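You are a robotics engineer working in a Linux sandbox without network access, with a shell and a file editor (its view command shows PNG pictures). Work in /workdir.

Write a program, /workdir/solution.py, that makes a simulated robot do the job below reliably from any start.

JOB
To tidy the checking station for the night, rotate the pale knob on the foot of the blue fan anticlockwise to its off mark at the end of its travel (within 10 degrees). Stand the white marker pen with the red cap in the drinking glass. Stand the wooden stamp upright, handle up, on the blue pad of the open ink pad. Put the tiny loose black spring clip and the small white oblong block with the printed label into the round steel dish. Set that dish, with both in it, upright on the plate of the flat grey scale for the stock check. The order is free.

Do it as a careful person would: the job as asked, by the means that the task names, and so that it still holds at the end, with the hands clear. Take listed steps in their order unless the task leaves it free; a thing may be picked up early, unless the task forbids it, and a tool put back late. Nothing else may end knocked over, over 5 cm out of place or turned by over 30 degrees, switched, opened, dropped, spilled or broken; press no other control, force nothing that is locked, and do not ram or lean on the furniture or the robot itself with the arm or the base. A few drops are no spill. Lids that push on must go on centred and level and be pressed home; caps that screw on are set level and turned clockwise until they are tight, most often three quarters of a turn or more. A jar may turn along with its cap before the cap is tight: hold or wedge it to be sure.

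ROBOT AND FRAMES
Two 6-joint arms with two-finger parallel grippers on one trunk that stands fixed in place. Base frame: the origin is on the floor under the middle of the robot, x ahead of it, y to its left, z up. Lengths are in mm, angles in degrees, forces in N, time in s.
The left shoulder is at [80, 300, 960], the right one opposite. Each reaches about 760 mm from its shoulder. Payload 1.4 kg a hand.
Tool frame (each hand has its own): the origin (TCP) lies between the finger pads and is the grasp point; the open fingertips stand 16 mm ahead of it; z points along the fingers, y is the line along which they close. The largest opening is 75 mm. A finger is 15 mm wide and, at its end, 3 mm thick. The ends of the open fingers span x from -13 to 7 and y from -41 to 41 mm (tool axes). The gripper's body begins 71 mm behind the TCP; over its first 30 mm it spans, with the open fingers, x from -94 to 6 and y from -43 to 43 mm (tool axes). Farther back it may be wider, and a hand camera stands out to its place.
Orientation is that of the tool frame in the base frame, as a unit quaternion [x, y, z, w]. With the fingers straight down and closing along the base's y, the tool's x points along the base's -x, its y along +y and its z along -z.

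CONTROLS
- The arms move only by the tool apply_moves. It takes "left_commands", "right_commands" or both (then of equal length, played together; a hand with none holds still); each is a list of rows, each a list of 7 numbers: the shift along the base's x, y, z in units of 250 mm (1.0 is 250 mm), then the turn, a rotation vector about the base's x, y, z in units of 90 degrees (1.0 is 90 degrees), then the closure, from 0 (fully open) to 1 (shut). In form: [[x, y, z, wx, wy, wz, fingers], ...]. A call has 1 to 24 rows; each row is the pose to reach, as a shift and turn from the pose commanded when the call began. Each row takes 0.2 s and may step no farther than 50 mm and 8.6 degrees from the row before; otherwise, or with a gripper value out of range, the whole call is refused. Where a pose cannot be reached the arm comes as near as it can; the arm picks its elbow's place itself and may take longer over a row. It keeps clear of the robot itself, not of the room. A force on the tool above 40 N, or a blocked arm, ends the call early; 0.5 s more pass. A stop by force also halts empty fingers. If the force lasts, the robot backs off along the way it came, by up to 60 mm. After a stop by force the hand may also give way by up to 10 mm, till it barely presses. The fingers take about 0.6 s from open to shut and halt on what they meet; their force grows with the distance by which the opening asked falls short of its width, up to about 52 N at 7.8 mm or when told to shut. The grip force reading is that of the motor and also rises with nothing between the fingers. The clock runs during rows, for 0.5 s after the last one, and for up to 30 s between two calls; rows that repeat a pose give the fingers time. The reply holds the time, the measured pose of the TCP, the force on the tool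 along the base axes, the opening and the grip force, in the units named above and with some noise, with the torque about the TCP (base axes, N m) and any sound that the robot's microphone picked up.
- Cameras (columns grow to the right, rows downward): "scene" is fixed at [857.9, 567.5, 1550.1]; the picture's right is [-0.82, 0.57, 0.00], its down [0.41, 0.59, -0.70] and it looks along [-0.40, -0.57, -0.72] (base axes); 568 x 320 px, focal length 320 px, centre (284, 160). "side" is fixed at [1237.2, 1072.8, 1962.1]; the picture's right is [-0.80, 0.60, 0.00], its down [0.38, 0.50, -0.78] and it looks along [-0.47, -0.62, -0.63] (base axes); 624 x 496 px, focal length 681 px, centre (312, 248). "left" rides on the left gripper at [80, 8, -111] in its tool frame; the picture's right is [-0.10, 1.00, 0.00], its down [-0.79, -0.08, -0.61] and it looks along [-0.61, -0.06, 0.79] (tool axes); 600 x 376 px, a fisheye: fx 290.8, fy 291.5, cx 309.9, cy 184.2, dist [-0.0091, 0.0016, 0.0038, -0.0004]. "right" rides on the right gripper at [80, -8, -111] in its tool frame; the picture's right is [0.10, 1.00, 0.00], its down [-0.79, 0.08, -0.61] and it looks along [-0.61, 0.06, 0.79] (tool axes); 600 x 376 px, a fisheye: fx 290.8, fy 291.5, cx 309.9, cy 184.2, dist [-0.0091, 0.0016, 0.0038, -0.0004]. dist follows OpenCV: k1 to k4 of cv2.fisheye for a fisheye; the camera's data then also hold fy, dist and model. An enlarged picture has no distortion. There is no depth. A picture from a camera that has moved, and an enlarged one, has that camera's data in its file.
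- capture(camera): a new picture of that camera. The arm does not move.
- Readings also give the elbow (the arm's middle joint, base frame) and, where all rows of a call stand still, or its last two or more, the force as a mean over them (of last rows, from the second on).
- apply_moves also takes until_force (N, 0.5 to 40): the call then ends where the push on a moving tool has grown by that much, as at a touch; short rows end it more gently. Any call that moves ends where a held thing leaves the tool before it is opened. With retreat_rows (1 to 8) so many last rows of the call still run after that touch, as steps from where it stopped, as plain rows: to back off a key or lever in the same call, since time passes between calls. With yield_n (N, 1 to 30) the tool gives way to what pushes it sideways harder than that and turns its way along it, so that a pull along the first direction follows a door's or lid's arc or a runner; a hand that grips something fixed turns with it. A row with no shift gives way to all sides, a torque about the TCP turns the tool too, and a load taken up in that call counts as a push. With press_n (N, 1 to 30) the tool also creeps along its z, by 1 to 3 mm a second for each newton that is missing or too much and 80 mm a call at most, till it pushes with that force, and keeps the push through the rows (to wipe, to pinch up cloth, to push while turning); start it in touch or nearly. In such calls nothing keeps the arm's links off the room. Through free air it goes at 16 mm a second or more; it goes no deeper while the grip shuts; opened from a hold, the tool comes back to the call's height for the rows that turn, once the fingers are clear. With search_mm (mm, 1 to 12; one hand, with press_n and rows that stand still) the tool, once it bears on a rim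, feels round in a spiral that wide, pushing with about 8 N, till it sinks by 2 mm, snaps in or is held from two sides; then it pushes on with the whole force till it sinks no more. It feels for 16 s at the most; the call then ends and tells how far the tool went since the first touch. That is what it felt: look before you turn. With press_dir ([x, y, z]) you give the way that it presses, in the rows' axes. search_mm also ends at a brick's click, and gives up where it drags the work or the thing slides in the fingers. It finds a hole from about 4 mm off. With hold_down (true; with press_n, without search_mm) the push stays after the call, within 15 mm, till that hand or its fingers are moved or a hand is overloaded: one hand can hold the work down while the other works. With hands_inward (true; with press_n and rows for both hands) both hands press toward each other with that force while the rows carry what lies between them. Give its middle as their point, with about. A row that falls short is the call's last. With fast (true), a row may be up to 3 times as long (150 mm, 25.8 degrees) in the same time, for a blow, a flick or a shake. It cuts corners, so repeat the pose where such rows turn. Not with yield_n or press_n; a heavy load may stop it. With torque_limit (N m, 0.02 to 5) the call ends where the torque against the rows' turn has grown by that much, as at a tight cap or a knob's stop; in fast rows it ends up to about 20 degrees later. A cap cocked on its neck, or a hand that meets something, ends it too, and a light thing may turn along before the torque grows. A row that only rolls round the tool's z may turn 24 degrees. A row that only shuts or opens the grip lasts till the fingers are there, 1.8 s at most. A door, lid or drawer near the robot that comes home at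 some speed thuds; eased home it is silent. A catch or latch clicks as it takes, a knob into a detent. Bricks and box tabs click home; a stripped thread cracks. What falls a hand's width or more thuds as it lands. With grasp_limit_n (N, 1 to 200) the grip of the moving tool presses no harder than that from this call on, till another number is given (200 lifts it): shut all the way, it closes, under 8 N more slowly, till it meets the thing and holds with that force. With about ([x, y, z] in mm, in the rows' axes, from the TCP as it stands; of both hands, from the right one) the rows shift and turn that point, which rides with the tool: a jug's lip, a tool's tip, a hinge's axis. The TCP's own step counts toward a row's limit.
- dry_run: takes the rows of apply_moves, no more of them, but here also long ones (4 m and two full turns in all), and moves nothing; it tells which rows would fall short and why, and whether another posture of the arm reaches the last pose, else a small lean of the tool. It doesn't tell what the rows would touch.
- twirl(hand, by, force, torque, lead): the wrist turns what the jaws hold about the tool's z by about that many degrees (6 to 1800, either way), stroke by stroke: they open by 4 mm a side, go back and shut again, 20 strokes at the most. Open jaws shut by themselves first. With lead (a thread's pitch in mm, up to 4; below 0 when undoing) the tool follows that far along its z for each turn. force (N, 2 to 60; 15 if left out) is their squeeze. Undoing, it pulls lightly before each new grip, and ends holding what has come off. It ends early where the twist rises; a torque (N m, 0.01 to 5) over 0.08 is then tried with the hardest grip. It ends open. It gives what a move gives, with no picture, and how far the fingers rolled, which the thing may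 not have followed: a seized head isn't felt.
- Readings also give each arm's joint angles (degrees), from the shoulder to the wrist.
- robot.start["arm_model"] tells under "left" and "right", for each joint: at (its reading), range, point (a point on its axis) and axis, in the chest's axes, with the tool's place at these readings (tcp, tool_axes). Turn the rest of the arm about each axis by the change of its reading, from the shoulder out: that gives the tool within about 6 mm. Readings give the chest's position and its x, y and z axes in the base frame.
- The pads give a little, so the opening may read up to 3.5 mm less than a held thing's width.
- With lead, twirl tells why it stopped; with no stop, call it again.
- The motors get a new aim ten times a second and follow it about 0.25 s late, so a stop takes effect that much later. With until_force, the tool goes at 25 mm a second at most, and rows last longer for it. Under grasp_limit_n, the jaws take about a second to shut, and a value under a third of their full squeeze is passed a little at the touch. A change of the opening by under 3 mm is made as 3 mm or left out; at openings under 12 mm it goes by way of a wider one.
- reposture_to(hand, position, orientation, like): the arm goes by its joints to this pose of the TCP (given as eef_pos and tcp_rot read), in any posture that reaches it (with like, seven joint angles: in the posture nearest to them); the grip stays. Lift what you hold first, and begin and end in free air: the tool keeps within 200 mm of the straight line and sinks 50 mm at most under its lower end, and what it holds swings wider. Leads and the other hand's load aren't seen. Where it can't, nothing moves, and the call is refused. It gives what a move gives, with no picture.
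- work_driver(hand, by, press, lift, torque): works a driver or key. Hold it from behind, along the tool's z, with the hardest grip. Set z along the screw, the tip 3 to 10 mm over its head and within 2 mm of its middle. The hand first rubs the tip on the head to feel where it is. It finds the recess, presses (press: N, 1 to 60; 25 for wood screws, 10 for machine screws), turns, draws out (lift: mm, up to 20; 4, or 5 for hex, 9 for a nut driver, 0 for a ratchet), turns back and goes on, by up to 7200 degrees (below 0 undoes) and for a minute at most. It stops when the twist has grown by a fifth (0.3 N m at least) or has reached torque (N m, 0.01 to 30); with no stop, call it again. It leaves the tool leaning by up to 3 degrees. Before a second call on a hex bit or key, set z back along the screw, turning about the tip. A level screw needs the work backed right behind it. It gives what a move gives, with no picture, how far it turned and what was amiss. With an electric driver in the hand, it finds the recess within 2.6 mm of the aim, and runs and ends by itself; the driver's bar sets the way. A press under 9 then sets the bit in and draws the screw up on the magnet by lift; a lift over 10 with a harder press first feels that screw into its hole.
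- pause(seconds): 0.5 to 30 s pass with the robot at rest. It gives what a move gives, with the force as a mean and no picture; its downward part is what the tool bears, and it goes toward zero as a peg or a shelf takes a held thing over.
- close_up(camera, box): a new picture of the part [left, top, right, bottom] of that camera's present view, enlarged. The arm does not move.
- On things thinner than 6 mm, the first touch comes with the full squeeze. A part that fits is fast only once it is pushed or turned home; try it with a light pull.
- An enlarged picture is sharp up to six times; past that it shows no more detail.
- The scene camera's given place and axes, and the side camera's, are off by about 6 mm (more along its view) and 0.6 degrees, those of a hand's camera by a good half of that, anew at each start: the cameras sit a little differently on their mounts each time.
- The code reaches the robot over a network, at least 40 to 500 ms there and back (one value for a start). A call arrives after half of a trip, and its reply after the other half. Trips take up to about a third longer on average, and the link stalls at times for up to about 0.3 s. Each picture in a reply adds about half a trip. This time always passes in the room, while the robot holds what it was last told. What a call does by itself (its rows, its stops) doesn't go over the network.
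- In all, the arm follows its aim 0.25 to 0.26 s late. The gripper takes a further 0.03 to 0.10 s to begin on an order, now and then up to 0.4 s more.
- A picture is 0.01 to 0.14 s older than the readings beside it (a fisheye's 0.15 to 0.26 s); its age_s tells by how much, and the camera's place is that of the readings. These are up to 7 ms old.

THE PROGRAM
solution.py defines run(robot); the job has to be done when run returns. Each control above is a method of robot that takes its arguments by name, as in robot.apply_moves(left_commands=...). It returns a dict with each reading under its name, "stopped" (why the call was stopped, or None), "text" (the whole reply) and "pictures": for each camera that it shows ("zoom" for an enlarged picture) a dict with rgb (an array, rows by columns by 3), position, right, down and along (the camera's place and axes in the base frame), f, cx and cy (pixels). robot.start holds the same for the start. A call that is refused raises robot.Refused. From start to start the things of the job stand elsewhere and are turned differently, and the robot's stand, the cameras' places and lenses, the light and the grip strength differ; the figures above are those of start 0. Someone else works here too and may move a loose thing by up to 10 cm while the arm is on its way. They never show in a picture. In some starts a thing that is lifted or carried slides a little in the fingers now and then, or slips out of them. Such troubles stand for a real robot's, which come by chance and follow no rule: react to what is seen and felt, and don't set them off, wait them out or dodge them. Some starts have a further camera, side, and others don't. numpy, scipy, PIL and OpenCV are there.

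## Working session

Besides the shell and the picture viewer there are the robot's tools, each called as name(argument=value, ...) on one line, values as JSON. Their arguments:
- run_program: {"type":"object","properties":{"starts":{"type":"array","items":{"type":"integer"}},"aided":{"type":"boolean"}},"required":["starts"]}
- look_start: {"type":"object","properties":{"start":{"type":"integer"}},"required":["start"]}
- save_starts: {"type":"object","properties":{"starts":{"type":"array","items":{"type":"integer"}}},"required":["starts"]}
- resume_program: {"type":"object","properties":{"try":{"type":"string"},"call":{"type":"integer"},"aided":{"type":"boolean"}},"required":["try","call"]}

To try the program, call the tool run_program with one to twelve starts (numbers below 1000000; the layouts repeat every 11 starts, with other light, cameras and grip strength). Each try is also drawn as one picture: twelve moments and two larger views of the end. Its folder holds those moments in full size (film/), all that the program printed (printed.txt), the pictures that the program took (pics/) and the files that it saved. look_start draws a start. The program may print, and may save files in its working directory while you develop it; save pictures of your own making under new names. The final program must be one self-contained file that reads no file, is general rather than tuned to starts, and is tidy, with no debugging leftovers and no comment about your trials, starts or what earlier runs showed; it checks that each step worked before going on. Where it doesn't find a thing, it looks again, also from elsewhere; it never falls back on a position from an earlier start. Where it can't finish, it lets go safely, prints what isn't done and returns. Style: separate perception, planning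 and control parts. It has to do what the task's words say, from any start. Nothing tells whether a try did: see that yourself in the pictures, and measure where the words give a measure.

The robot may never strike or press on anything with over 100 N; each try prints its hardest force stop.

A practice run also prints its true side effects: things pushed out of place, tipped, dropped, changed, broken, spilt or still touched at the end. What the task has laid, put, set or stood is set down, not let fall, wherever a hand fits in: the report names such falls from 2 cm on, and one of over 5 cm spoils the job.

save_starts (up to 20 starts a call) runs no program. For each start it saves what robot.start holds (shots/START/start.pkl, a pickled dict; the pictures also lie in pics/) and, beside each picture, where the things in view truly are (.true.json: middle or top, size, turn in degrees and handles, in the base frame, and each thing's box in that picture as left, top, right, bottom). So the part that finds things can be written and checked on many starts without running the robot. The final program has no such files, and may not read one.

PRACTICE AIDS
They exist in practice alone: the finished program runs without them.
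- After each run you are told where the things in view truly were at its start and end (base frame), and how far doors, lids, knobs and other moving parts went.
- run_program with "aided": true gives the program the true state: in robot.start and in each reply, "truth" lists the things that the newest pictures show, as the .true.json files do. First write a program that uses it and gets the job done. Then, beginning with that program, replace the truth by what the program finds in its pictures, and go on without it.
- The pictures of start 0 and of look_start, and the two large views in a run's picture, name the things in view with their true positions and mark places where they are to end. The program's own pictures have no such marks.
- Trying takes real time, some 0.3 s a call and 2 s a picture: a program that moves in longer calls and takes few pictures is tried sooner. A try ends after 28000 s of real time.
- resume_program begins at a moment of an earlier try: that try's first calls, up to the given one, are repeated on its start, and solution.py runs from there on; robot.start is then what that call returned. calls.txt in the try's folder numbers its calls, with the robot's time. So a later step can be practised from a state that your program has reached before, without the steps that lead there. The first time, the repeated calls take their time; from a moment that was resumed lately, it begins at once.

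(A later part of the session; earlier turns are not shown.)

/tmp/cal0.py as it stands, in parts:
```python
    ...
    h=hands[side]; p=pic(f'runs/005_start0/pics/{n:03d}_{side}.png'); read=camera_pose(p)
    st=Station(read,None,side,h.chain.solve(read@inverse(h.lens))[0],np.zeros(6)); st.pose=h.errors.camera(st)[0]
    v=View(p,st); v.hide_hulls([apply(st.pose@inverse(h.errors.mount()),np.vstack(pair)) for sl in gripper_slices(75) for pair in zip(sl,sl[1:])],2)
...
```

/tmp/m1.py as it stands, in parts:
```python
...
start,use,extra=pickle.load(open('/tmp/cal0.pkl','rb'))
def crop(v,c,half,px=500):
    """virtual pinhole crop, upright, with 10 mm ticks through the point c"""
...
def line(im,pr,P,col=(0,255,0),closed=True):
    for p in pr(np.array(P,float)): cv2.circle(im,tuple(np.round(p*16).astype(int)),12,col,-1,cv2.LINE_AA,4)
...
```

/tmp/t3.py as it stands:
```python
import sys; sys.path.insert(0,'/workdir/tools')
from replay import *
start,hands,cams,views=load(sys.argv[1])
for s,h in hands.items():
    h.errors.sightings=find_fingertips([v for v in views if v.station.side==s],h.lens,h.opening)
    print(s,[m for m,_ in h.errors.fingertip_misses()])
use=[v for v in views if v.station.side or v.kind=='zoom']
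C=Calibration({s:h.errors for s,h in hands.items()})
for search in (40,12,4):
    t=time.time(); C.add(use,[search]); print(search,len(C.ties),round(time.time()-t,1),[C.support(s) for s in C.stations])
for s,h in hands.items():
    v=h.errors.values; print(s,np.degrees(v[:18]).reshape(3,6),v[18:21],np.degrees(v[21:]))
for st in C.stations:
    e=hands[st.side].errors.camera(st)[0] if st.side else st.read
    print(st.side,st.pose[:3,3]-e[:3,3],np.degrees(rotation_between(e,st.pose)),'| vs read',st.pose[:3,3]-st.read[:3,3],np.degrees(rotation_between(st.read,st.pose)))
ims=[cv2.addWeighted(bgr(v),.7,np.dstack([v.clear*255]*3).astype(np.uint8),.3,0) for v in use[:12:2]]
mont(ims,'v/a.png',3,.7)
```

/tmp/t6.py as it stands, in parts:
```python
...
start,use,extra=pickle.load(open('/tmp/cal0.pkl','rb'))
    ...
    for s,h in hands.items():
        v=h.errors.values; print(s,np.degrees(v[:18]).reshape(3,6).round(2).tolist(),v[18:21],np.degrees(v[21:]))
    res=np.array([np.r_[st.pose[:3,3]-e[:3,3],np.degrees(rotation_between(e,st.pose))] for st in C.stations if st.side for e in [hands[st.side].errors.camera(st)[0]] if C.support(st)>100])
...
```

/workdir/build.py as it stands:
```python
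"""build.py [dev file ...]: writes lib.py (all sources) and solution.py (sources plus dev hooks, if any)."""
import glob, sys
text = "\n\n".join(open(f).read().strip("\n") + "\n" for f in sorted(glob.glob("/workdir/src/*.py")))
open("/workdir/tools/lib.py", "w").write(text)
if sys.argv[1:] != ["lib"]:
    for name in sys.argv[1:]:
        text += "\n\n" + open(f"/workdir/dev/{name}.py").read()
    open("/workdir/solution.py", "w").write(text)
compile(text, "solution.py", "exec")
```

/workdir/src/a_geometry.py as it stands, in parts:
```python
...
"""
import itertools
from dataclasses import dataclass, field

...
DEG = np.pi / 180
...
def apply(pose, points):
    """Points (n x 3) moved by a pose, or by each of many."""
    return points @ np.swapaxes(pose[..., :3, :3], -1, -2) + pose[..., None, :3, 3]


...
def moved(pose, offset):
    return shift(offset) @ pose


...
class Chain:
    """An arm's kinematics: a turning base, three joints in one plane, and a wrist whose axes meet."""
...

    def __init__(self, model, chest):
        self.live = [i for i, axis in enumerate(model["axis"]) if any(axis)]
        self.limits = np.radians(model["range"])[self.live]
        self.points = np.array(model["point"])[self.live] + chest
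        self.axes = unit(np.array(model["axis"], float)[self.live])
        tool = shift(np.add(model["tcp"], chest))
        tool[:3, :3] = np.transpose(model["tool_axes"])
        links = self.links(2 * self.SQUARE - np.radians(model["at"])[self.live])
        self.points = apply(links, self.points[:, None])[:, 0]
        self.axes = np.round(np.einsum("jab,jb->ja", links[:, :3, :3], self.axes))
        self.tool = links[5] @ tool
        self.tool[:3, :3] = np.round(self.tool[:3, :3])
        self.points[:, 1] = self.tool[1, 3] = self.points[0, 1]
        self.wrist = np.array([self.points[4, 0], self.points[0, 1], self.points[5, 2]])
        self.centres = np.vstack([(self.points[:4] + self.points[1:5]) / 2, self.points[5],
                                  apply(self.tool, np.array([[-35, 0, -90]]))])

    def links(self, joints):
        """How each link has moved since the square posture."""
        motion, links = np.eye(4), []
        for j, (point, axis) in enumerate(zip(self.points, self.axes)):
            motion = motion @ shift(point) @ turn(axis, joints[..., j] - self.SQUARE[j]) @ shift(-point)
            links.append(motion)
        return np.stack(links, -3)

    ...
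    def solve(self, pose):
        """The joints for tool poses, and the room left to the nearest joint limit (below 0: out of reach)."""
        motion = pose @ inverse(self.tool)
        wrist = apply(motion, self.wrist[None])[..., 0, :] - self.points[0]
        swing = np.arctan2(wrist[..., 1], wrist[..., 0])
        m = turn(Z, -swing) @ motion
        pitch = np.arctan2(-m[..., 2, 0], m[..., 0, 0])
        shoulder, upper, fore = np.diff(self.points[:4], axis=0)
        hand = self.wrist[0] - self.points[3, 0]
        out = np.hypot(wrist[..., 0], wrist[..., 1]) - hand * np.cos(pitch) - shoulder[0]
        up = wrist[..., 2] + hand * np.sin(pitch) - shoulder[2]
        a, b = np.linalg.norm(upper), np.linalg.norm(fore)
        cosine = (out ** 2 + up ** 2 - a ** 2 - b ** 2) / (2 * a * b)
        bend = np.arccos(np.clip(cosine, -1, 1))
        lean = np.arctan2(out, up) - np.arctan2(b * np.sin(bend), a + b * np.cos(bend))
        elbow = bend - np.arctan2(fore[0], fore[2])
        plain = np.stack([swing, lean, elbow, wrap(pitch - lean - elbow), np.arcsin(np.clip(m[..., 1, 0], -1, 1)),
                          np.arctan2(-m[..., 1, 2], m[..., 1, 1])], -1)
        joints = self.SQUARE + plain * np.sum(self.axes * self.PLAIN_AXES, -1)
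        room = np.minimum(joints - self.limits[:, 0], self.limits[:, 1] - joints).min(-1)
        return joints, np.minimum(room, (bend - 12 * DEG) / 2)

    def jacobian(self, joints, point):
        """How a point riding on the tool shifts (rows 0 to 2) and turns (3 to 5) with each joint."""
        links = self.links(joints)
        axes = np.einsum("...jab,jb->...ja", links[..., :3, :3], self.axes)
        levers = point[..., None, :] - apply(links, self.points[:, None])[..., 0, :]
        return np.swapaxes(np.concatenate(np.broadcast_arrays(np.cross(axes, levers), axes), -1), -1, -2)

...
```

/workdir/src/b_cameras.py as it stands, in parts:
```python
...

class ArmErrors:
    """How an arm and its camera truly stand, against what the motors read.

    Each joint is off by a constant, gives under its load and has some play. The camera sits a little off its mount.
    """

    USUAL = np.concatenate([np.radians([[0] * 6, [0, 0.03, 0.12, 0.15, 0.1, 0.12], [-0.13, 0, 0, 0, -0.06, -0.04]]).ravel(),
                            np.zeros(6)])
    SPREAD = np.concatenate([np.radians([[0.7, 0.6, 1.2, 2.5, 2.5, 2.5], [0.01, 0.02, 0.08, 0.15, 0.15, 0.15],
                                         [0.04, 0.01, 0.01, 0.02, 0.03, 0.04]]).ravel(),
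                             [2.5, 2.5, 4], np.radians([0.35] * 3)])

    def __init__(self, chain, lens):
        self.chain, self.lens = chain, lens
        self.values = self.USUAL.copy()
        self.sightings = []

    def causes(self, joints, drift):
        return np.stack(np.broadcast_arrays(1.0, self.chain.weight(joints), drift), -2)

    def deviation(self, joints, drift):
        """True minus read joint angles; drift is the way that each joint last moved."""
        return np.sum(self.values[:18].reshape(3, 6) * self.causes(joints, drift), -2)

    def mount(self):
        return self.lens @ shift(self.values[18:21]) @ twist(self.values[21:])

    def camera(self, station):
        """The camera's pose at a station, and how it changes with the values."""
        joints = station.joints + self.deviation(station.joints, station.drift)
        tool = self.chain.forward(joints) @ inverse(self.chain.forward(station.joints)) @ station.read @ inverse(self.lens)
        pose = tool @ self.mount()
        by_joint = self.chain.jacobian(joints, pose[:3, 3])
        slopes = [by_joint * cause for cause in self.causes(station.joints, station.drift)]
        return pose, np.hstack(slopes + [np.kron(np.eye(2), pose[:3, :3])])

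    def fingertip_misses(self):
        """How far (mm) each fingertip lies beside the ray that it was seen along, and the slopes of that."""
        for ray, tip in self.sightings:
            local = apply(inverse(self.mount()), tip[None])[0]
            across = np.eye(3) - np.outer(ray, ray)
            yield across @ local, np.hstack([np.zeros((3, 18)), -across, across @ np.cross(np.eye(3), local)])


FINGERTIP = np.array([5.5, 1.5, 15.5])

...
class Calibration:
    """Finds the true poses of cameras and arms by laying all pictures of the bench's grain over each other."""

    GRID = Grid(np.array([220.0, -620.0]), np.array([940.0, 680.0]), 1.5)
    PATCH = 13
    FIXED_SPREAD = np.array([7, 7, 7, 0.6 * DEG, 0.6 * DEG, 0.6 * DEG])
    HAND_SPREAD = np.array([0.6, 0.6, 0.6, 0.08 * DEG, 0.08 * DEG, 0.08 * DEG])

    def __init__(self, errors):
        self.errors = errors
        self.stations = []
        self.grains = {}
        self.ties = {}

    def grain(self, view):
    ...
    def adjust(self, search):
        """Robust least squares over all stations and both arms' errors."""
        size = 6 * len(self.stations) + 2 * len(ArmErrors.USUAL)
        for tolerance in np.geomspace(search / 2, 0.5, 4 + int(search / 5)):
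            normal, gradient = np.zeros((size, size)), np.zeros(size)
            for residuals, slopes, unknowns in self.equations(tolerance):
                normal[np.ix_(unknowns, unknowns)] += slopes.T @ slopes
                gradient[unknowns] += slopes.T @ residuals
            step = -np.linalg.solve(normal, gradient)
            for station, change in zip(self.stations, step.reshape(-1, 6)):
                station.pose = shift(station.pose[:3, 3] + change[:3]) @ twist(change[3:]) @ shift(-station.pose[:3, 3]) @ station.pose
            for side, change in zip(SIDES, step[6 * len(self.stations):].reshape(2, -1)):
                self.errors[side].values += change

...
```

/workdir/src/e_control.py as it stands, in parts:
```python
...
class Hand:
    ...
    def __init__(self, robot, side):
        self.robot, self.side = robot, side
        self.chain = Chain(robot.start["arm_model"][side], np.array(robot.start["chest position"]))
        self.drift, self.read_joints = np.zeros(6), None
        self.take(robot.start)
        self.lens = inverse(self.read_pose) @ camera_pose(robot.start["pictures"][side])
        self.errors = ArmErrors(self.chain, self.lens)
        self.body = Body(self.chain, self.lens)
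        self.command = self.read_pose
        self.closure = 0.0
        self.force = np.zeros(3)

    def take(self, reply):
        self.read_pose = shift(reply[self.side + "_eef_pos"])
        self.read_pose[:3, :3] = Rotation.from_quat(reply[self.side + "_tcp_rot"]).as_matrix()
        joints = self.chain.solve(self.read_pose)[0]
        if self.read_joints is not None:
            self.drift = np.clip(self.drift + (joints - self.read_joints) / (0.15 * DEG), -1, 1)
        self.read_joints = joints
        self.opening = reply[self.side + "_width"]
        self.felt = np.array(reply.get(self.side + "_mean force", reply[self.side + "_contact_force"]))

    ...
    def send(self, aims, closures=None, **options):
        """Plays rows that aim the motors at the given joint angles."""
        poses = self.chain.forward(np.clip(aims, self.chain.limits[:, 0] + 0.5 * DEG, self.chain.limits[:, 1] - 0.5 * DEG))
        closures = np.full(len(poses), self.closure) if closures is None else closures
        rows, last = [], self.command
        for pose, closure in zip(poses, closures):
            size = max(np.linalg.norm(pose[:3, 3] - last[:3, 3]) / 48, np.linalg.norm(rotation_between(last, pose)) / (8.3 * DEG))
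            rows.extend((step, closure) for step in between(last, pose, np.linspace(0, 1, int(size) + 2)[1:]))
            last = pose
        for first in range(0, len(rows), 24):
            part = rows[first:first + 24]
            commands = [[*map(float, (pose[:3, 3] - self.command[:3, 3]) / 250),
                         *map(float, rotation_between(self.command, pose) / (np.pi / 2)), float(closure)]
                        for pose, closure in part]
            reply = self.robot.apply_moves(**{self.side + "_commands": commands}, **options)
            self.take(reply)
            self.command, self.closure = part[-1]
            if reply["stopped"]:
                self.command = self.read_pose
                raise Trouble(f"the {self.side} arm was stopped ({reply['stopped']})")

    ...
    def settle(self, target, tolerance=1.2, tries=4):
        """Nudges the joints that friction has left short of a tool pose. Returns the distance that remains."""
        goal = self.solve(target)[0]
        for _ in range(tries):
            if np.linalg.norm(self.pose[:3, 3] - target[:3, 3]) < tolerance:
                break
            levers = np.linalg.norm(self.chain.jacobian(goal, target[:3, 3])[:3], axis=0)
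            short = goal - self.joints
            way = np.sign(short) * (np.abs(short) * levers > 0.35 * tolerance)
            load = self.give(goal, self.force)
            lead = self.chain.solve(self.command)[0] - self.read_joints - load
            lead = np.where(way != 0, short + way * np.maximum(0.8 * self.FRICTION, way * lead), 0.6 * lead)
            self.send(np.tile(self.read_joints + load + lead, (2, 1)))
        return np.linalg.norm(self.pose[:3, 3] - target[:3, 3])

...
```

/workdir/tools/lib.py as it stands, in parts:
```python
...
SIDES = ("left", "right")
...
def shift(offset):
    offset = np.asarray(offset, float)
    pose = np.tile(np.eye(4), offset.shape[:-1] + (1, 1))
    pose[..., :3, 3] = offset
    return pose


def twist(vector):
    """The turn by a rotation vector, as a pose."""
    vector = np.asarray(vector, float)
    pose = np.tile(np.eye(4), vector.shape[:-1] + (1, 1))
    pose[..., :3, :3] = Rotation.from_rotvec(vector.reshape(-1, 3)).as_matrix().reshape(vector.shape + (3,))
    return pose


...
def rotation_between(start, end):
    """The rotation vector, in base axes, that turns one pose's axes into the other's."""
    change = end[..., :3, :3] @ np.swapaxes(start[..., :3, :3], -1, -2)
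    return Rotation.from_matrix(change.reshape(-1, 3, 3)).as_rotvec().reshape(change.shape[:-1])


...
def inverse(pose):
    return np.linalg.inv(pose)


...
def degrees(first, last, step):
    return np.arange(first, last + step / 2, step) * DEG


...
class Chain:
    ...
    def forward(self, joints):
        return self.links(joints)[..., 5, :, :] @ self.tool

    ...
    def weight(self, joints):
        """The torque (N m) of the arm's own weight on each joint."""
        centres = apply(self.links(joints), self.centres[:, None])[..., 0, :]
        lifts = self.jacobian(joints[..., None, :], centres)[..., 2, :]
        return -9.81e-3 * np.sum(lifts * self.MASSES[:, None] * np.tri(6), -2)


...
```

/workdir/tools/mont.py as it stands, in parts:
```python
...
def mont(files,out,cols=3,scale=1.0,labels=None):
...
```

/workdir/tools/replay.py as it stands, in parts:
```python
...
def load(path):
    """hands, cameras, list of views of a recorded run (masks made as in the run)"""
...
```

```bash
cd /workdir; cat tools/fitm.py | head -40; cat > /tmp/t7.py <<'E'
import sys; sys.path.insert(0,'/workdir/tools')
from replay import *
from scipy.optimize import least_squares
for n in (0,1,11):
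    sts,errs=pickle.load(open(f'/tmp/st{n}.pkl','rb'))
    for side in SIDES:
        S=[s for s,c in sts if s.side==side and c>150]; E=errs[side]; ch=E.chain
        J=np.array([s.joints for s in S]); D=np.array([s.drift for s in S]); P=np.array([s.pose for s in S]); Rd=np.array([s.read for s in S])
        W=ch.weight(J)
        def res(x,use):
            v=dict(off=x[:6],sag=x[6:12],play=x[12:18],mount=x[18:24],base=x[24:30],grav=x[30:36],gain=x[36:42],f=x[42:43])
            v={k:(a if k in use else a*0) for k,a in v.items()}
            j=J+np.radians(v['off']+v['sag']*W+v['play']*D+v['grav']*np.tanh(W/0.1)+v['gain']*(J-J.mean(0)))
            B=shift(ch.points[0])@shift(v['base'][:3])@twist(np.radians(v['base'][3:]))@shift(-ch.points[0])
            M=B@ch.forward(j)@inverse(ch.forward(J))@Rd@shift(v['mount'][:3])@twist(np.radians(v['mount'][3:]))
            return np.c_[P[:,:3,3]-M[:,:3,3],np.degrees(rotation_between(M,P))]
        for use in (('off','sag','play','mount'),('off','sag','play','mount','base'),('off','sag','play','mount','base','grav'),('off','sag','play','mount','base','gain')):
            sg=np.r_[[2.5]*6,[.3]*6,[.2]*6,[3,3,3,.4,.4,.4],[15,15,15,1,1,1],[.5]*6,[1.]*6,1]
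            x=least_squares(lambda x:np.r_[(res(x,use)/[.4,.4,.4,.06,.06,.06]).ravel(),x/sg],np.zeros(43)).x
            print(n,side,len(S),use[4:],res(x,use).std(0),'base',x[24:30],x[30:36] if 'grav' in use else x[36:42] if 'gain' in use else '')
E
python /tmp/t7.py
```

```text
import sys; sys.path.insert(0,'/workdir/tools')
from dev import *
from scipy.optimize import least_squares
np.set_printoptions(precision=2,suppress=True,linewidth=200)
def grav(k,q):
    x,R,P,A,F=k.fk(q,True)
    pts=[((P[1]+P[2])/2,1.4,1),((P[2]+P[3])/2,1.0,2),((P[3]+P[4])/2,.45,3),(P[5],.4,4),(x+R@[-40,0,-90],.7,5)]
    return np.array([sum(np.cross(c-P[j],[0,0,-9.81*m])@A[j] for c,m,l in pts if l>=j) for j in range(6)])/1000
for d in sys.argv[1:]:
  s=pickle.load(open(d+'/sfm.pkl','rb')); log=pickle.load(open(d+'/log.pkl','rb'))
  for h in ('left','right'):
    k=Kin(log['start']['arm_model'][h])
    D=[(l,s['P'][g+2],s['R'][g+2],s['P0'][g+2],s['R0'][g+2],grav(k,l['q']),k.ik(l['pc'],l['Rc'],l['q'])[0]-k.ik(l['p'],l['R'],l['q'])[0]) for g,l in enumerate(log['hand']) if l['h']==h and s['cnt'][g+2]>200]
    for name,use in (('off+cam',[0,1,2]),('+grav',[0,1,2,3]),('+gain',[0,1,2,3,5]),('+fric',[0,1,2,3,4])):
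      def res(x,raw=False):
        x=x.reshape(6,6)*np.isin(np.arange(6),use)[:,None]; out=[]
        for l,P,R,P0,R0,g,e in D:
            a,Ra=k.fk(l['q']); b,Rb=k.fk(l['q']+np.radians(x[0]+x[3]*g+x[4]*np.degrees(e)+x[5]*(l['q']-k.q0)))
            dR=Rb@Ra.T; Pm=b+dR@(P0-a)+dR@R0@x[1,:3]; Rm=dR@R0@Rot.from_rotvec(np.radians(x[1,3:])).as_matrix()
            W=Rot.from_rotvec(np.radians(x[2,3:])).as_matrix(); o=np.array([500,0,760]); Pm=o+W@(Pm-o)+x[2,:3]; Rm=W@Rm
            out.append(np.r_[P-Pm,np.degrees(Rot.from_matrix(R@Rm.T).as_rotvec())])
        out=np.array(out)
        if raw: return out
        return np.r_[(out/[1,1,1,.2,.2,.2]).ravel(),(x/np.array([[2]*6,[3,3,3,.4,.4,.4],[8,8,2,.1,.1,.7],[1]*6,[1]*6,[1]*6])).ravel()]
      r=least_squares(res,np.zeros(36),loss='soft_l1'); o=res(r.x,True)
      print(d[-7:],h,len(D),name,'rms',np.sqrt((o**2).mean(0)))
      if name in('+grav',): print(r.x.reshape(6,6)[use])
0 left 26 () [0.42 0.37 1.1  0.22 0.26 0.11] base [0. 0. 0. 0. 0. 0.] 
0 left 26 ('base',) [0.43 0.35 1.09 0.13 0.26 0.07] base [ 0.79  0.82  0.35  0.02 -0.75 -0.05] 
0 left 26 ('base', 'grav') [0.45 0.36 1.09 0.13 0.26 0.07] base [ 0.85  0.79  0.42  0.01 -0.77 -0.05] [ 0.    0.02 -0.14 -0.27  0.1   0.19]
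0 left 26 ('base', 'gain') [0.47 0.4  0.97 0.12 0.22 0.06] base [ 2.14  0.61 -2.56 -0.01 -0.78 -0.05] [ 0.05 -3.79 -0.04 -0.74 -0.66 -0.03]
0 right 24 () [0.4  0.6  0.73 0.19 0.07 0.09] base [0. 0. 0. 0. 0. 0.] 
0 right 24 ('base',) [0.28 0.45 0.36 0.06 0.03 0.06] base [ 1.74 -0.9  -0.5  -0.24 -0.83 -0.23] 
0 right 24 ('base', 'grav') [0.25 0.45 0.36 0.05 0.03 0.06] base [ 1.91 -0.94 -0.35 -0.24 -0.87 -0.22] [ 0.    0.   -0.01  0.11  0.16  0.1 ]
0 right 24 ('base', 'gain') [0.26 0.45 0.38 0.06 0.04 0.06] base [ 1.95 -0.8  -0.6  -0.24 -0.84 -0.23] [ 0.07 -0.23 -0.08 -0.08 -0.5  -0.  ]
1 left 26 () [0.4  0.47 0.74 0.23 0.08 0.15] base [0. 0. 0. 0. 0. 0.] 
1 left 26 ('base',) [0.28 0.37 0.36 0.05 0.04 0.08] base [ 2.04  1.15 -2.65  0.22 -1.01 -0.08] 
1 left 26 ('base', 'grav') [0.29 0.38 0.35 0.05 0.04 0.07] base [ 2.15  1.13 -2.6   0.21 -1.04 -0.08] [ 0.   -0.01  0.03  0.01  0.16  0.25]
1 left 26 ('base', 'gain') [0.29 0.38 0.36 0.05 0.04 0.06] base [ 2.56  0.99 -3.33  0.21 -1.04 -0.08] [ 0.1  -0.05 -0.02 -0.22 -0.5  -0.07]
1 right 23 () [0.4  0.59 0.51 0.14 0.08 0.09] base [0. 0. 0. 0. 0. 0.] 
1 right 23 ('base',) [0.33 0.49 0.32 0.06 0.07 0.06] base [ 1.23 -0.32 -2.76 -0.22 -0.57 -0.14] 
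1 right 23 ('base', 'grav') [0.32 0.47 0.3  0.06 0.07 0.06] base [ 1.36 -0.31 -2.71 -0.21 -0.62 -0.14] [ 0.    0.   -0.01  0.05  0.2   0.08]
1 right 23 ('base', 'gain') [0.33 0.47 0.35 0.06 0.07 0.05] base [ 1.49 -0.15 -2.95 -0.21 -0.57 -0.14] [ 0.18 -0.3  -0.1  -0.1  -0.31 -0.01]
11 left 26 () [0.49 0.46 1.63 0.27 0.36 0.12] base [0. 0. 0. 0. 0. 0.] 
11 left 26 ('base',) [0.53 0.49 1.64 0.2  0.35 0.1 ] base [ 0.57  0.49  0.99 -0.09 -0.78 -0.05] 
11 left 26 ('base', 'grav') [0.54 0.5  1.64 0.2  0.35 0.09] base [ 0.63  0.43  1.1  -0.1  -0.81 -0.05] [-0.    0.03 -0.23 -0.42  0.1   0.2 ]
11 left 26 ('base', 'gain') [0.58 0.52 1.53 0.18 0.31 0.08] base [ 2.19  0.18 -2.84 -0.12 -0.84 -0.05] [ 0.04 -4.29  0.06 -0.89 -0.83 -0.04]
11 right 23 () [0.35 0.56 0.75 0.21 0.09 0.12] base [0. 0. 0. 0. 0. 0.] 
11 right 23 ('base',) [0.25 0.47 0.33 0.06 0.04 0.08] base [ 1.91 -0.98 -0.1  -0.26 -0.95 -0.22] 
11 right 23 ('base', 'grav') [0.25 0.46 0.34 0.06 0.04 0.08] base [ 2.08 -1.08  0.   -0.25 -0.98 -0.22] [-0.    0.01 -0.01  0.1   0.18 -0.04]
11 right 23 ('base', 'gain') [0.24 0.47 0.34 0.06 0.04 0.07] base [ 2.16 -0.97 -0.42 -0.25 -0.96 -0.22] [ 0.06 -0.29 -0.07 -0.16 -0.8   0.02]
```

```bash
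cd /workdir; python - <<'E'
s=open('src/a_geometry.py').read()
s=s.replace("import itertools\n","import copy\nimport itertools\n")
s=s.replace("""    def __init__(self, model, chest):
        self.live""","""    def __init__(self, model, chest):
        self.base = np.eye(4)
        self.live""")
s=s.replace("motion, links = np.eye(4), []","motion, links = self.base, []")
s=s.replace("motion = pose @ inverse(self.tool)","motion = inverse(self.base) @ pose @ inverse(self.tool)")
open('src/a_geometry.py','w').write(s)

s=open('src/b_cameras.py').read()
old=s[s.index("class ArmErrors:"):s.index("FINGERTIP = ")]
new='''class ArmErrors:
    """How an arm and its camera truly stand, against what the motors read.

    Each joint is off by a constant, gives under its load and has some play. The camera sits a little off its mount,
    and so does the arm's base.
    """

    USUAL = np.r_[np.radians([[0] * 6, [0, 0.03, 0.12, 0.15, 0.1, 0.12], [-0.12, 0, 0, 0, -0.06, 0]]).ravel(), np.zeros(12)]
    SPREAD = np.r_[np.radians([[0.9, 0.7, 1.2, 2.5, 2.5, 2.5], [0.01, 0.03, 0.08, 0.15, 0.12, 0.1],
                               [0.03, 0.01, 0.01, 0.02, 0.04, 0.04]]).ravel(),
                   2.5, 2.5, 3, np.radians([0.35] * 3), 2, 2, 2, np.radians([0.5, 0.9, 0.1])]

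    def __init__(self, nominal, lens):
        self.nominal, self.chain, self.lens = nominal, copy.copy(nominal), lens
        self.values = self.USUAL.copy()
        self.sightings = []

    def change(self, step):
        self.values += step
        foot = self.chain.points[0]
        self.chain.base = shift(foot + self.values[24:27]) @ twist(self.values[27:]) @ shift(-foot)

    def causes(self, joints, drift):
        return np.stack(np.broadcast_arrays(1.0, self.nominal.weight(joints), drift), -2)

    def deviation(self, joints, drift):
        """True minus read joint angles; drift is the way that each joint last moved."""
        return np.sum(self.values[:18].reshape(3, 6) * self.causes(joints, drift), -2)

    def mount(self):
        return self.lens @ shift(self.values[18:21]) @ twist(self.values[21:24])

    def camera(self, station):
        """The camera's pose at a station, and how it changes with the values."""
        joints = station.joints + self.deviation(station.joints, station.drift)
        tool = self.chain.forward(joints) @ inverse(self.nominal.forward(station.joints)) @ station.read @ inverse(self.lens)
        pose = tool @ self.mount()
        by_joint = self.chain.jacobian(joints, pose[:3, 3])
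        by_base = np.eye(6)
        by_base[:3, 3:] = np.cross(np.eye(3), pose[:3, 3] - self.chain.points[0]).T
        slopes = [by_joint * cause for cause in self.causes(station.joints, station.drift)]
        return pose, np.hstack(slopes + [np.kron(np.eye(2), pose[:3, :3]), by_base])

    def fingertip_misses(self):
        """How far (mm) each fingertip lies beside the ray that it was seen along, and the slopes of that."""
        for ray, tip in self.sightings:
            local = apply(inverse(self.mount()), tip[None])[0]
            across = np.eye(3) - np.outer(ray, ray)
            slopes = np.zeros((3, len(self.values)))
            slopes[:, 18:24] = np.c_[-across, across @ np.cross(np.eye(3), local)]
            yield across @ local, slopes


'''
s=s.replace(old,new)
s=s.replace("self.errors[side].values += change","self.errors[side].change(change)")
s=s.replace("FIXED_SPREAD = np.array([7, 7, 7, 0.6 * DEG, 0.6 * DEG, 0.6 * DEG])","FIXED_SPREAD = np.r_[20, 20, 10, np.radians([0.8, 0.8, 1.2])]")
s=s.replace("HAND_SPREAD = np.array([0.6, 0.6, 0.6, 0.08 * DEG, 0.08 * DEG, 0.08 * DEG])","HAND_SPREAD = np.r_[0.5, 0.5, 0.5, np.radians([0.08] * 3)]")
open('src/b_cameras.py','w').write(s)

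s=open('src/e_control.py').read()
s=s.replace('''        self.chain = Chain(robot.start["arm_model"][side], np.array(robot.start["chest position"]))''','''        self.nominal = Chain(robot.start["arm_model"][side], np.array(robot.start["chest position"]))''')
s=s.replace("self.errors = ArmErrors(self.chain, self.lens)\n","self.errors = ArmErrors(self.nominal, self.lens)\n        self.chain = self.errors.chain\n")
s=s.replace("joints = self.chain.solve(self.read_pose)[0]","joints = self.nominal.solve(self.read_pose)[0]")
s=s.replace("poses = self.chain.forward(np.clip(aims,","poses = self.nominal.forward(np.clip(aims,")
s=s.replace("self.chain.solve(self.command)","self.nominal.solve(self.command)")
open('src/e_control.py','w').write(s)
E
python build.py lib
sed -i 's/v\[18:21\],np.degrees(v\[21:\]))/v[18:21],np.degrees(v[21:24]),v[24:27],np.degrees(v[27:]))/' /tmp/t3.py /tmp/t6.py
python /tmp/t3.py runs/006_start0 | tail -19; sed -i 's/h.chain.solve(read/h.nominal.solve(read/' /tmp/cal0.py; python /tmp/cal0.py >/dev/null; cat >> /tmp/t6.py <<'E'
    print([ (i,r) for i,r in enumerate(res) if np.abs(r[:3]).max()>1.5])
E
python /tmp/t6.py 0
```

```text
left [[ 0.04  0.41 -0.89 -3.6  -1.7   0.9 ]
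 [ 0.    0.02  0.13  0.31  0.14  0.12]
 [-0.15 -0.    0.   -0.01 -0.07 -0.02]] [2.05 0.54 0.38] [-0.13  0.25  0.09] [-1.22  1.31 -0.53] [ 0.19 -1.05 -0.  ]
right [[-1.23  0.13 -0.62 -1.14 -1.68 -0.57]
 [ 0.    0.04  0.18  0.31  0.12  0.12]
 [-0.11 -0.    0.   -0.   -0.08 -0.07]] [-0.53 -0.77  1.51] [-0.01 -0.2   0.04] [ 1.13 -1.19 -0.07] [-0.24 -1.07 -0.02]
left [ 0.1   0.2  -0.49] [-0.04 -0.1  -0.05] | vs read [ 6.21 -1.34 -7.37] [-1.12 -4.62  0.87]
left [-0.16 -0.37  0.59] [-0.03  0.05 -0.1 ] | vs read [6.38 1.79 1.74] [-0.43 -4.25  0.23]
left [ 0.   -0.01 -0.14] [-0.01 -0.03  0.07] | vs read [ 8.65 -2.49  0.39] [-2.16 -3.73  0.17]
left [ 0.25  0.09 -0.12] [ 0.06 -0.05  0.06] | vs read [ 7.65 -5.17 -2.65] [-2.52 -3.18  0.61]
left [-0.66 -0.08 -0.12] [-0.03  0.06  0.03] | vs read [ 3.85 -6.92 -6.  ] [-3.48 -2.49  0.61]
left [0.38 0.25 0.24] [0.04 0.06 0.01] | vs read [ 5.32 -6.4  -3.61] [-2.83 -3.44  0.74]
right [ 0.58  0.38 -0.08] [ 0.03 -0.1   0.04] | vs read [ 1.83 -7.18 -2.83] [ 1.48 -1.64 -1.08]
right [-0.02  0.23 -0.26] [0.03 0.07 0.03] | vs read [-0.48 -7.08  0.66] [ 0.99 -1.51 -0.24]
right [ 0.03 -0.36 -0.19] [-0.05 -0.04  0.02] | vs read [ 3.35 -7.81 -1.12] [ 0.92 -0.91 -0.19]
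right [ 0.38 -0.71  0.02] [ 0.02 -0.02 -0.01] | vs read [ 5.06 -5.97 -2.36] [ 1.04 -0.82 -0.48]
right [-0.55 -0.24 -0.09] [-0.01  0.07  0.07] | vs read [ 6.19 -5.97 -3.8 ] [ 0.93 -0.01 -0.5 ]
right [-0.37  0.69  0.65] [-0.03  0.01 -0.19] | vs read [ 1.92 -2.85 -2.86] [ 1.36 -0.87 -0.94]
None [  9.49 -12.53   1.24] [ 0.25 -0.67 -1.26] | vs read [  9.49 -12.53   1.24] [ 0.25 -0.67 -1.26]
006 {'pad': (2, array([12.5, -3.9])), 'block': (4, array([ 7.7, -4.6])), 'tare': (11, array([-17.8,   0. ])), 'key': (2, array([10.8, -8.1]))}
left [[0.11, 0.6, -1.61, -3.44, -1.65, 0.81], [0.0, 0.02, 0.2, 0.09, 0.2, 0.14], [-0.15, -0.0, 0.0, -0.01, -0.08, -0.05]] [ 1.82  0.75 -0.35] [-0.09  0.35  0.  ] [-1.35  0.97 -1.45] [ 0.15 -1.   -0.  ]
right [[-1.42, 0.58, -0.48, -0.93, -1.8, -0.23], [0.0, 0.04, 0.11, 0.26, 0.24, 0.13], [-0.11, -0.01, 0.0, -0.0, -0.07, -0.02]] [-1.1  -1.26  1.49] [-0.26  0.07 -0.53] [ 1.26 -0.84  0.55] [-0.2  -1.17 -0.02]
51 [0.36 0.28 0.8  0.13 0.22 0.04] scene [  9.13 -13.33   0.79] [ 0.24 -0.71 -1.27]
0 {'pad': (3, array([12.5, -5.5])), 'block': (10, array([ 9.2, -6.5])), 'tare': (20, array([-18.5,   0. ])), 'key': (6, array([10.4, -9.5]))}
[(6, array([ 1.66, -0.16,  4.83, -0.82, -1.36,  0.02])), (23, array([ 0.49,  0.16,  2.35, -0.12, -0.68,  0.06]))]
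```

```bash
cd /workdir; cat > /tmp/t8.py <<'E'
import sys; sys.path.insert(0,'/workdir/tools')
from replay import *
sts,errs=pickle.load(open('/tmp/st0.pkl','rb'))
L=pickle.load(open(f'/workdir/runs/004_start0/log.pkl','rb'))
for i,(s,c) in enumerate(sts[:26]):
    e=errs[s.side].camera(s)[0]; ch=errs[s.side].chain
    m=np.r_[s.pose[:3,3]-e[:3,3],rotation_between(e,s.pose)]
    dq=np.linalg.solve(ch.jacobian(s.joints,e[:3,3]),m)
    T=shift(L['hand'][i]['p']); T[:3,:3]=L['hand'][i]['R']
    print(i,c,np.degrees(s.joints).round(),'dq',np.degrees(dq).round(1),'w',ch.weight(s.joints)[1:].round(1),(inverse(T)@s.read)[:3,3].round(1))
E
python /tmp/t8.py
```

```text
0 832 [-15.  37.  69.  64.  94.  32.] dq [-0.  -0.1  0.1  0.  -0.  -0. ] w [10.4  5.4  0.3 -0.  -0. ] [  80.4    8.9 -110.4]
1 733 [ 13.  44.  50.  57.  76. -28.] dq [ 0.  -0.2  0.5 -0.2  0.  -0.1] w [11.6  5.8  0.9  0.1  0. ] [  81.     7.5 -111.1]
2 1342 [-5. 31. 75. 72. 90. 10.] dq [ 0.   0.1 -0.2  0.1  0.   0. ] w [ 9.4  5.2  0.1  0.  -0. ] [  81.     8.5 -111. ]
3 341 [ 37.  11.  93.  58.  88. -77.] dq [ 0.   0.  -0.1  0.  -0.   0. ] w [ 7.2  5.7  0.6 -0.   0. ] [  80.3    6.8 -111.2]
4 686 [ 38.  38.  58.  60.  98. -44.] dq [-0.   0.1 -0.1  0.1 -0.   0. ] w [10.9  5.7  0.7 -0.1  0. ] [  81.1    7.1 -111.3]
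5 333 [ 21. -15. 125.  43.  82. -68.] dq [-0.1  0.  -0.1 -0.1 -0.   0. ] w [3.6 5.8 0.8 0.  0. ] [  81.     6.9 -111.2]
6 791 [ 27.  47.  34.  79.  91. -35.] dq [-0.1 -0.2 -1.2 -0.3 -0.1 -0. ] w [11.3  5.3  0.6 -0.   0. ] [  81.     7.3 -110.9]
7 918 [ -3.  15.  87.  74.  92. -27.] dq [ 0.1  0.1 -0.2  0.1  0.1  0.1] w [ 7.3  5.2  0.2 -0.   0. ] [  81.3    8.4 -110.6]
8 459 [ 43.  12.  92.  40. 102.  20.] dq [ 0.1  0.  -0.   0.  -0.  -0. ] w [ 7.7  6.1  1.  -0.1 -0. ] [  81.2    8.2 -111.5]
9 568 [41. 19. 89. 36. 96. 40.] dq [ 0.   0.1 -0.1  0.   0.  -0. ] w [ 8.7  6.1  1.  -0.  -0. ] [  81.1    8.6 -111.5]
10 1400 [ 4. 21. 75. 81. 91. 24.] dq [-0.1  0.  -0.1  0.  -0.  -0.1] w [ 8.1  5.2  0.1  0.  -0. ] [  80.8    8.5 -110.8]
11 798 [ 15.  45.  48.  60.  80. -82.] dq [-0.  -0.   0.   0.1  0.   0. ] w [11.6  5.8  0.8  0.   0. ] [  80.7    6.9 -111.3]
12 605 [-13.  39.  59.  51.  80.  27.] dq [ 0.   0.1 -0.1  0.   0.1  0. ] w [11.1  5.9  0.9  0.1 -0. ] [  80.6    8.6 -111.4]
13 1736 [23. 25. 84. 68. 90. 23.] dq [ 0.   0.1 -0.1  0.1  0.1 -0. ] w [ 8.7  5.2  0.2  0.  -0. ] [  81.3    8.3 -110.7]
14 401 [ 32.   3. 110.  43.  79.  -4.] dq [ 0.  -0.   0.1 -0.   0.  -0. ] w [ 6.   5.7  0.7  0.1 -0. ] [  81.     7.9 -111.2]
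15 1259 [ 10.  35.  66.  54. 100. -24.] dq [ 0.  -0.1  0.1 -0.  -0.   0.1] w [10.6  5.8  0.7 -0.1  0. ] [  81.4    7.8 -110.8]
16 1366 [ 8. 24. 88. 61. 93. 56.] dq [-0.  -0.  -0.   0.1 -0.1 -0.1] w [ 8.7  5.3  0.3  0.  -0. ] [  80.4    8.6 -110.9]
17 1356 [32. 27. 69. 83. 90. 25.] dq [-0.   0.1  0.  -0.1  0.  -0. ] w [ 8.8  5.1  0.1  0.  -0. ] [  81.6    8.4 -110.8]
18 608 [  9.   5. 111.  28.  96. -26.] dq [-0.  -0.1  0.1 -0.  -0.   0. ] w [ 6.6  6.   1.  -0.1  0. ] [  81.2    7.7 -111.2]
19 1595 [16. 34. 67. 74. 88. 11.] dq [ 0.  0.  0. -0.  0.  0.] w [ 9.9  5.3  0.2  0.  -0. ] [  81.3    8.4 -110.8]
20 900 [ 35.  13.  97.  41. 107. -15.] dq [ 0.  -0.   0.1 -0.1 -0.   0. ] w [ 7.7  5.9  0.8 -0.2  0. ] [  81.4    7.8 -111.6]
21 920 [ 3. 43. 39. 77. 92. 68.] dq [ 0.  -0.4  0.9 -0.4 -0.  -0. ] w [10.9  5.3  0.7  0.  -0. ] [  80.6    9.1 -110.8]
22 713 [25. 25. 94. 28. 88. 28.] dq [-0.   0.  -0.   0.1 -0.  -0.1] w [ 9.3  5.9  0.9  0.  -0. ] [  81.3    8.4 -111.2]
23 1824 [ 8. 53. 40. 73. 95. 51.] dq [-0.  -0.5  0.2 -0.4 -0.   0. ] w [12.1  5.4  0.5 -0.  -0. ] [  80.9    9.4 -110. ]
24 619 [ 32.  15. 101.  51.  96. -46.] dq [-0.   0.1 -0.   0.   0.   0. ] w [ 7.4  5.4  0.4 -0.1  0. ] [  80.8    7.4 -111.1]
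25 1452 [  6.  31.  69.  65.  89. -70.] dq [-0.1  0.1 -0.2  0.1 -0.1 -0. ] w [ 9.8  5.6  0.5 -0.   0. ] [  80.9    7.6 -110.9]
```

```bash
cd /workdir; cat > /tmp/m2.py <<'E'
import sys; sys.path.insert(0,'/tmp')
from m1 import *
sc=[v for v in use if not v.station.side]
G=lambda x,y,z:(x+10+y*.012,y+1.5-x*.013,z)
def ticks(im,pr,c,h):
    c=np.array(c,float)
    for z in range(0,h+1,10): line(im,pr,[[c[0],c[1],760+z]],(0,255,0))
    for d in range(-40,41,10): line(im,pr,[[c[0]+d,c[1],760]],(0,0,255)); line(im,pr,[[c[0],c[1]+d,760]],(255,255,0))
ims=[]
for v,c,half,h in ((extra['clip'][1],G(652,50,767),30,20),(sc[5],G(652,50,767),30,20),(use[8],G(652,50,767),30,20),(extra['pen'][1],G(411,337,769),75,20),
   (extra['stamp'][1],G(568,406,799),50,80),(sc[7],G(568,406,799),50,80),(sc[5],G(743,-77,800),45,60),(sc[5],G(724,44,790),70,60)):
    im,pr=crop(v,c,half,400); ticks(im,pr,c,h); ims.append(im)
mont(ims,'v/a.png',4,1)
E
python /tmp/m2.py
```

```text
(no output)
```

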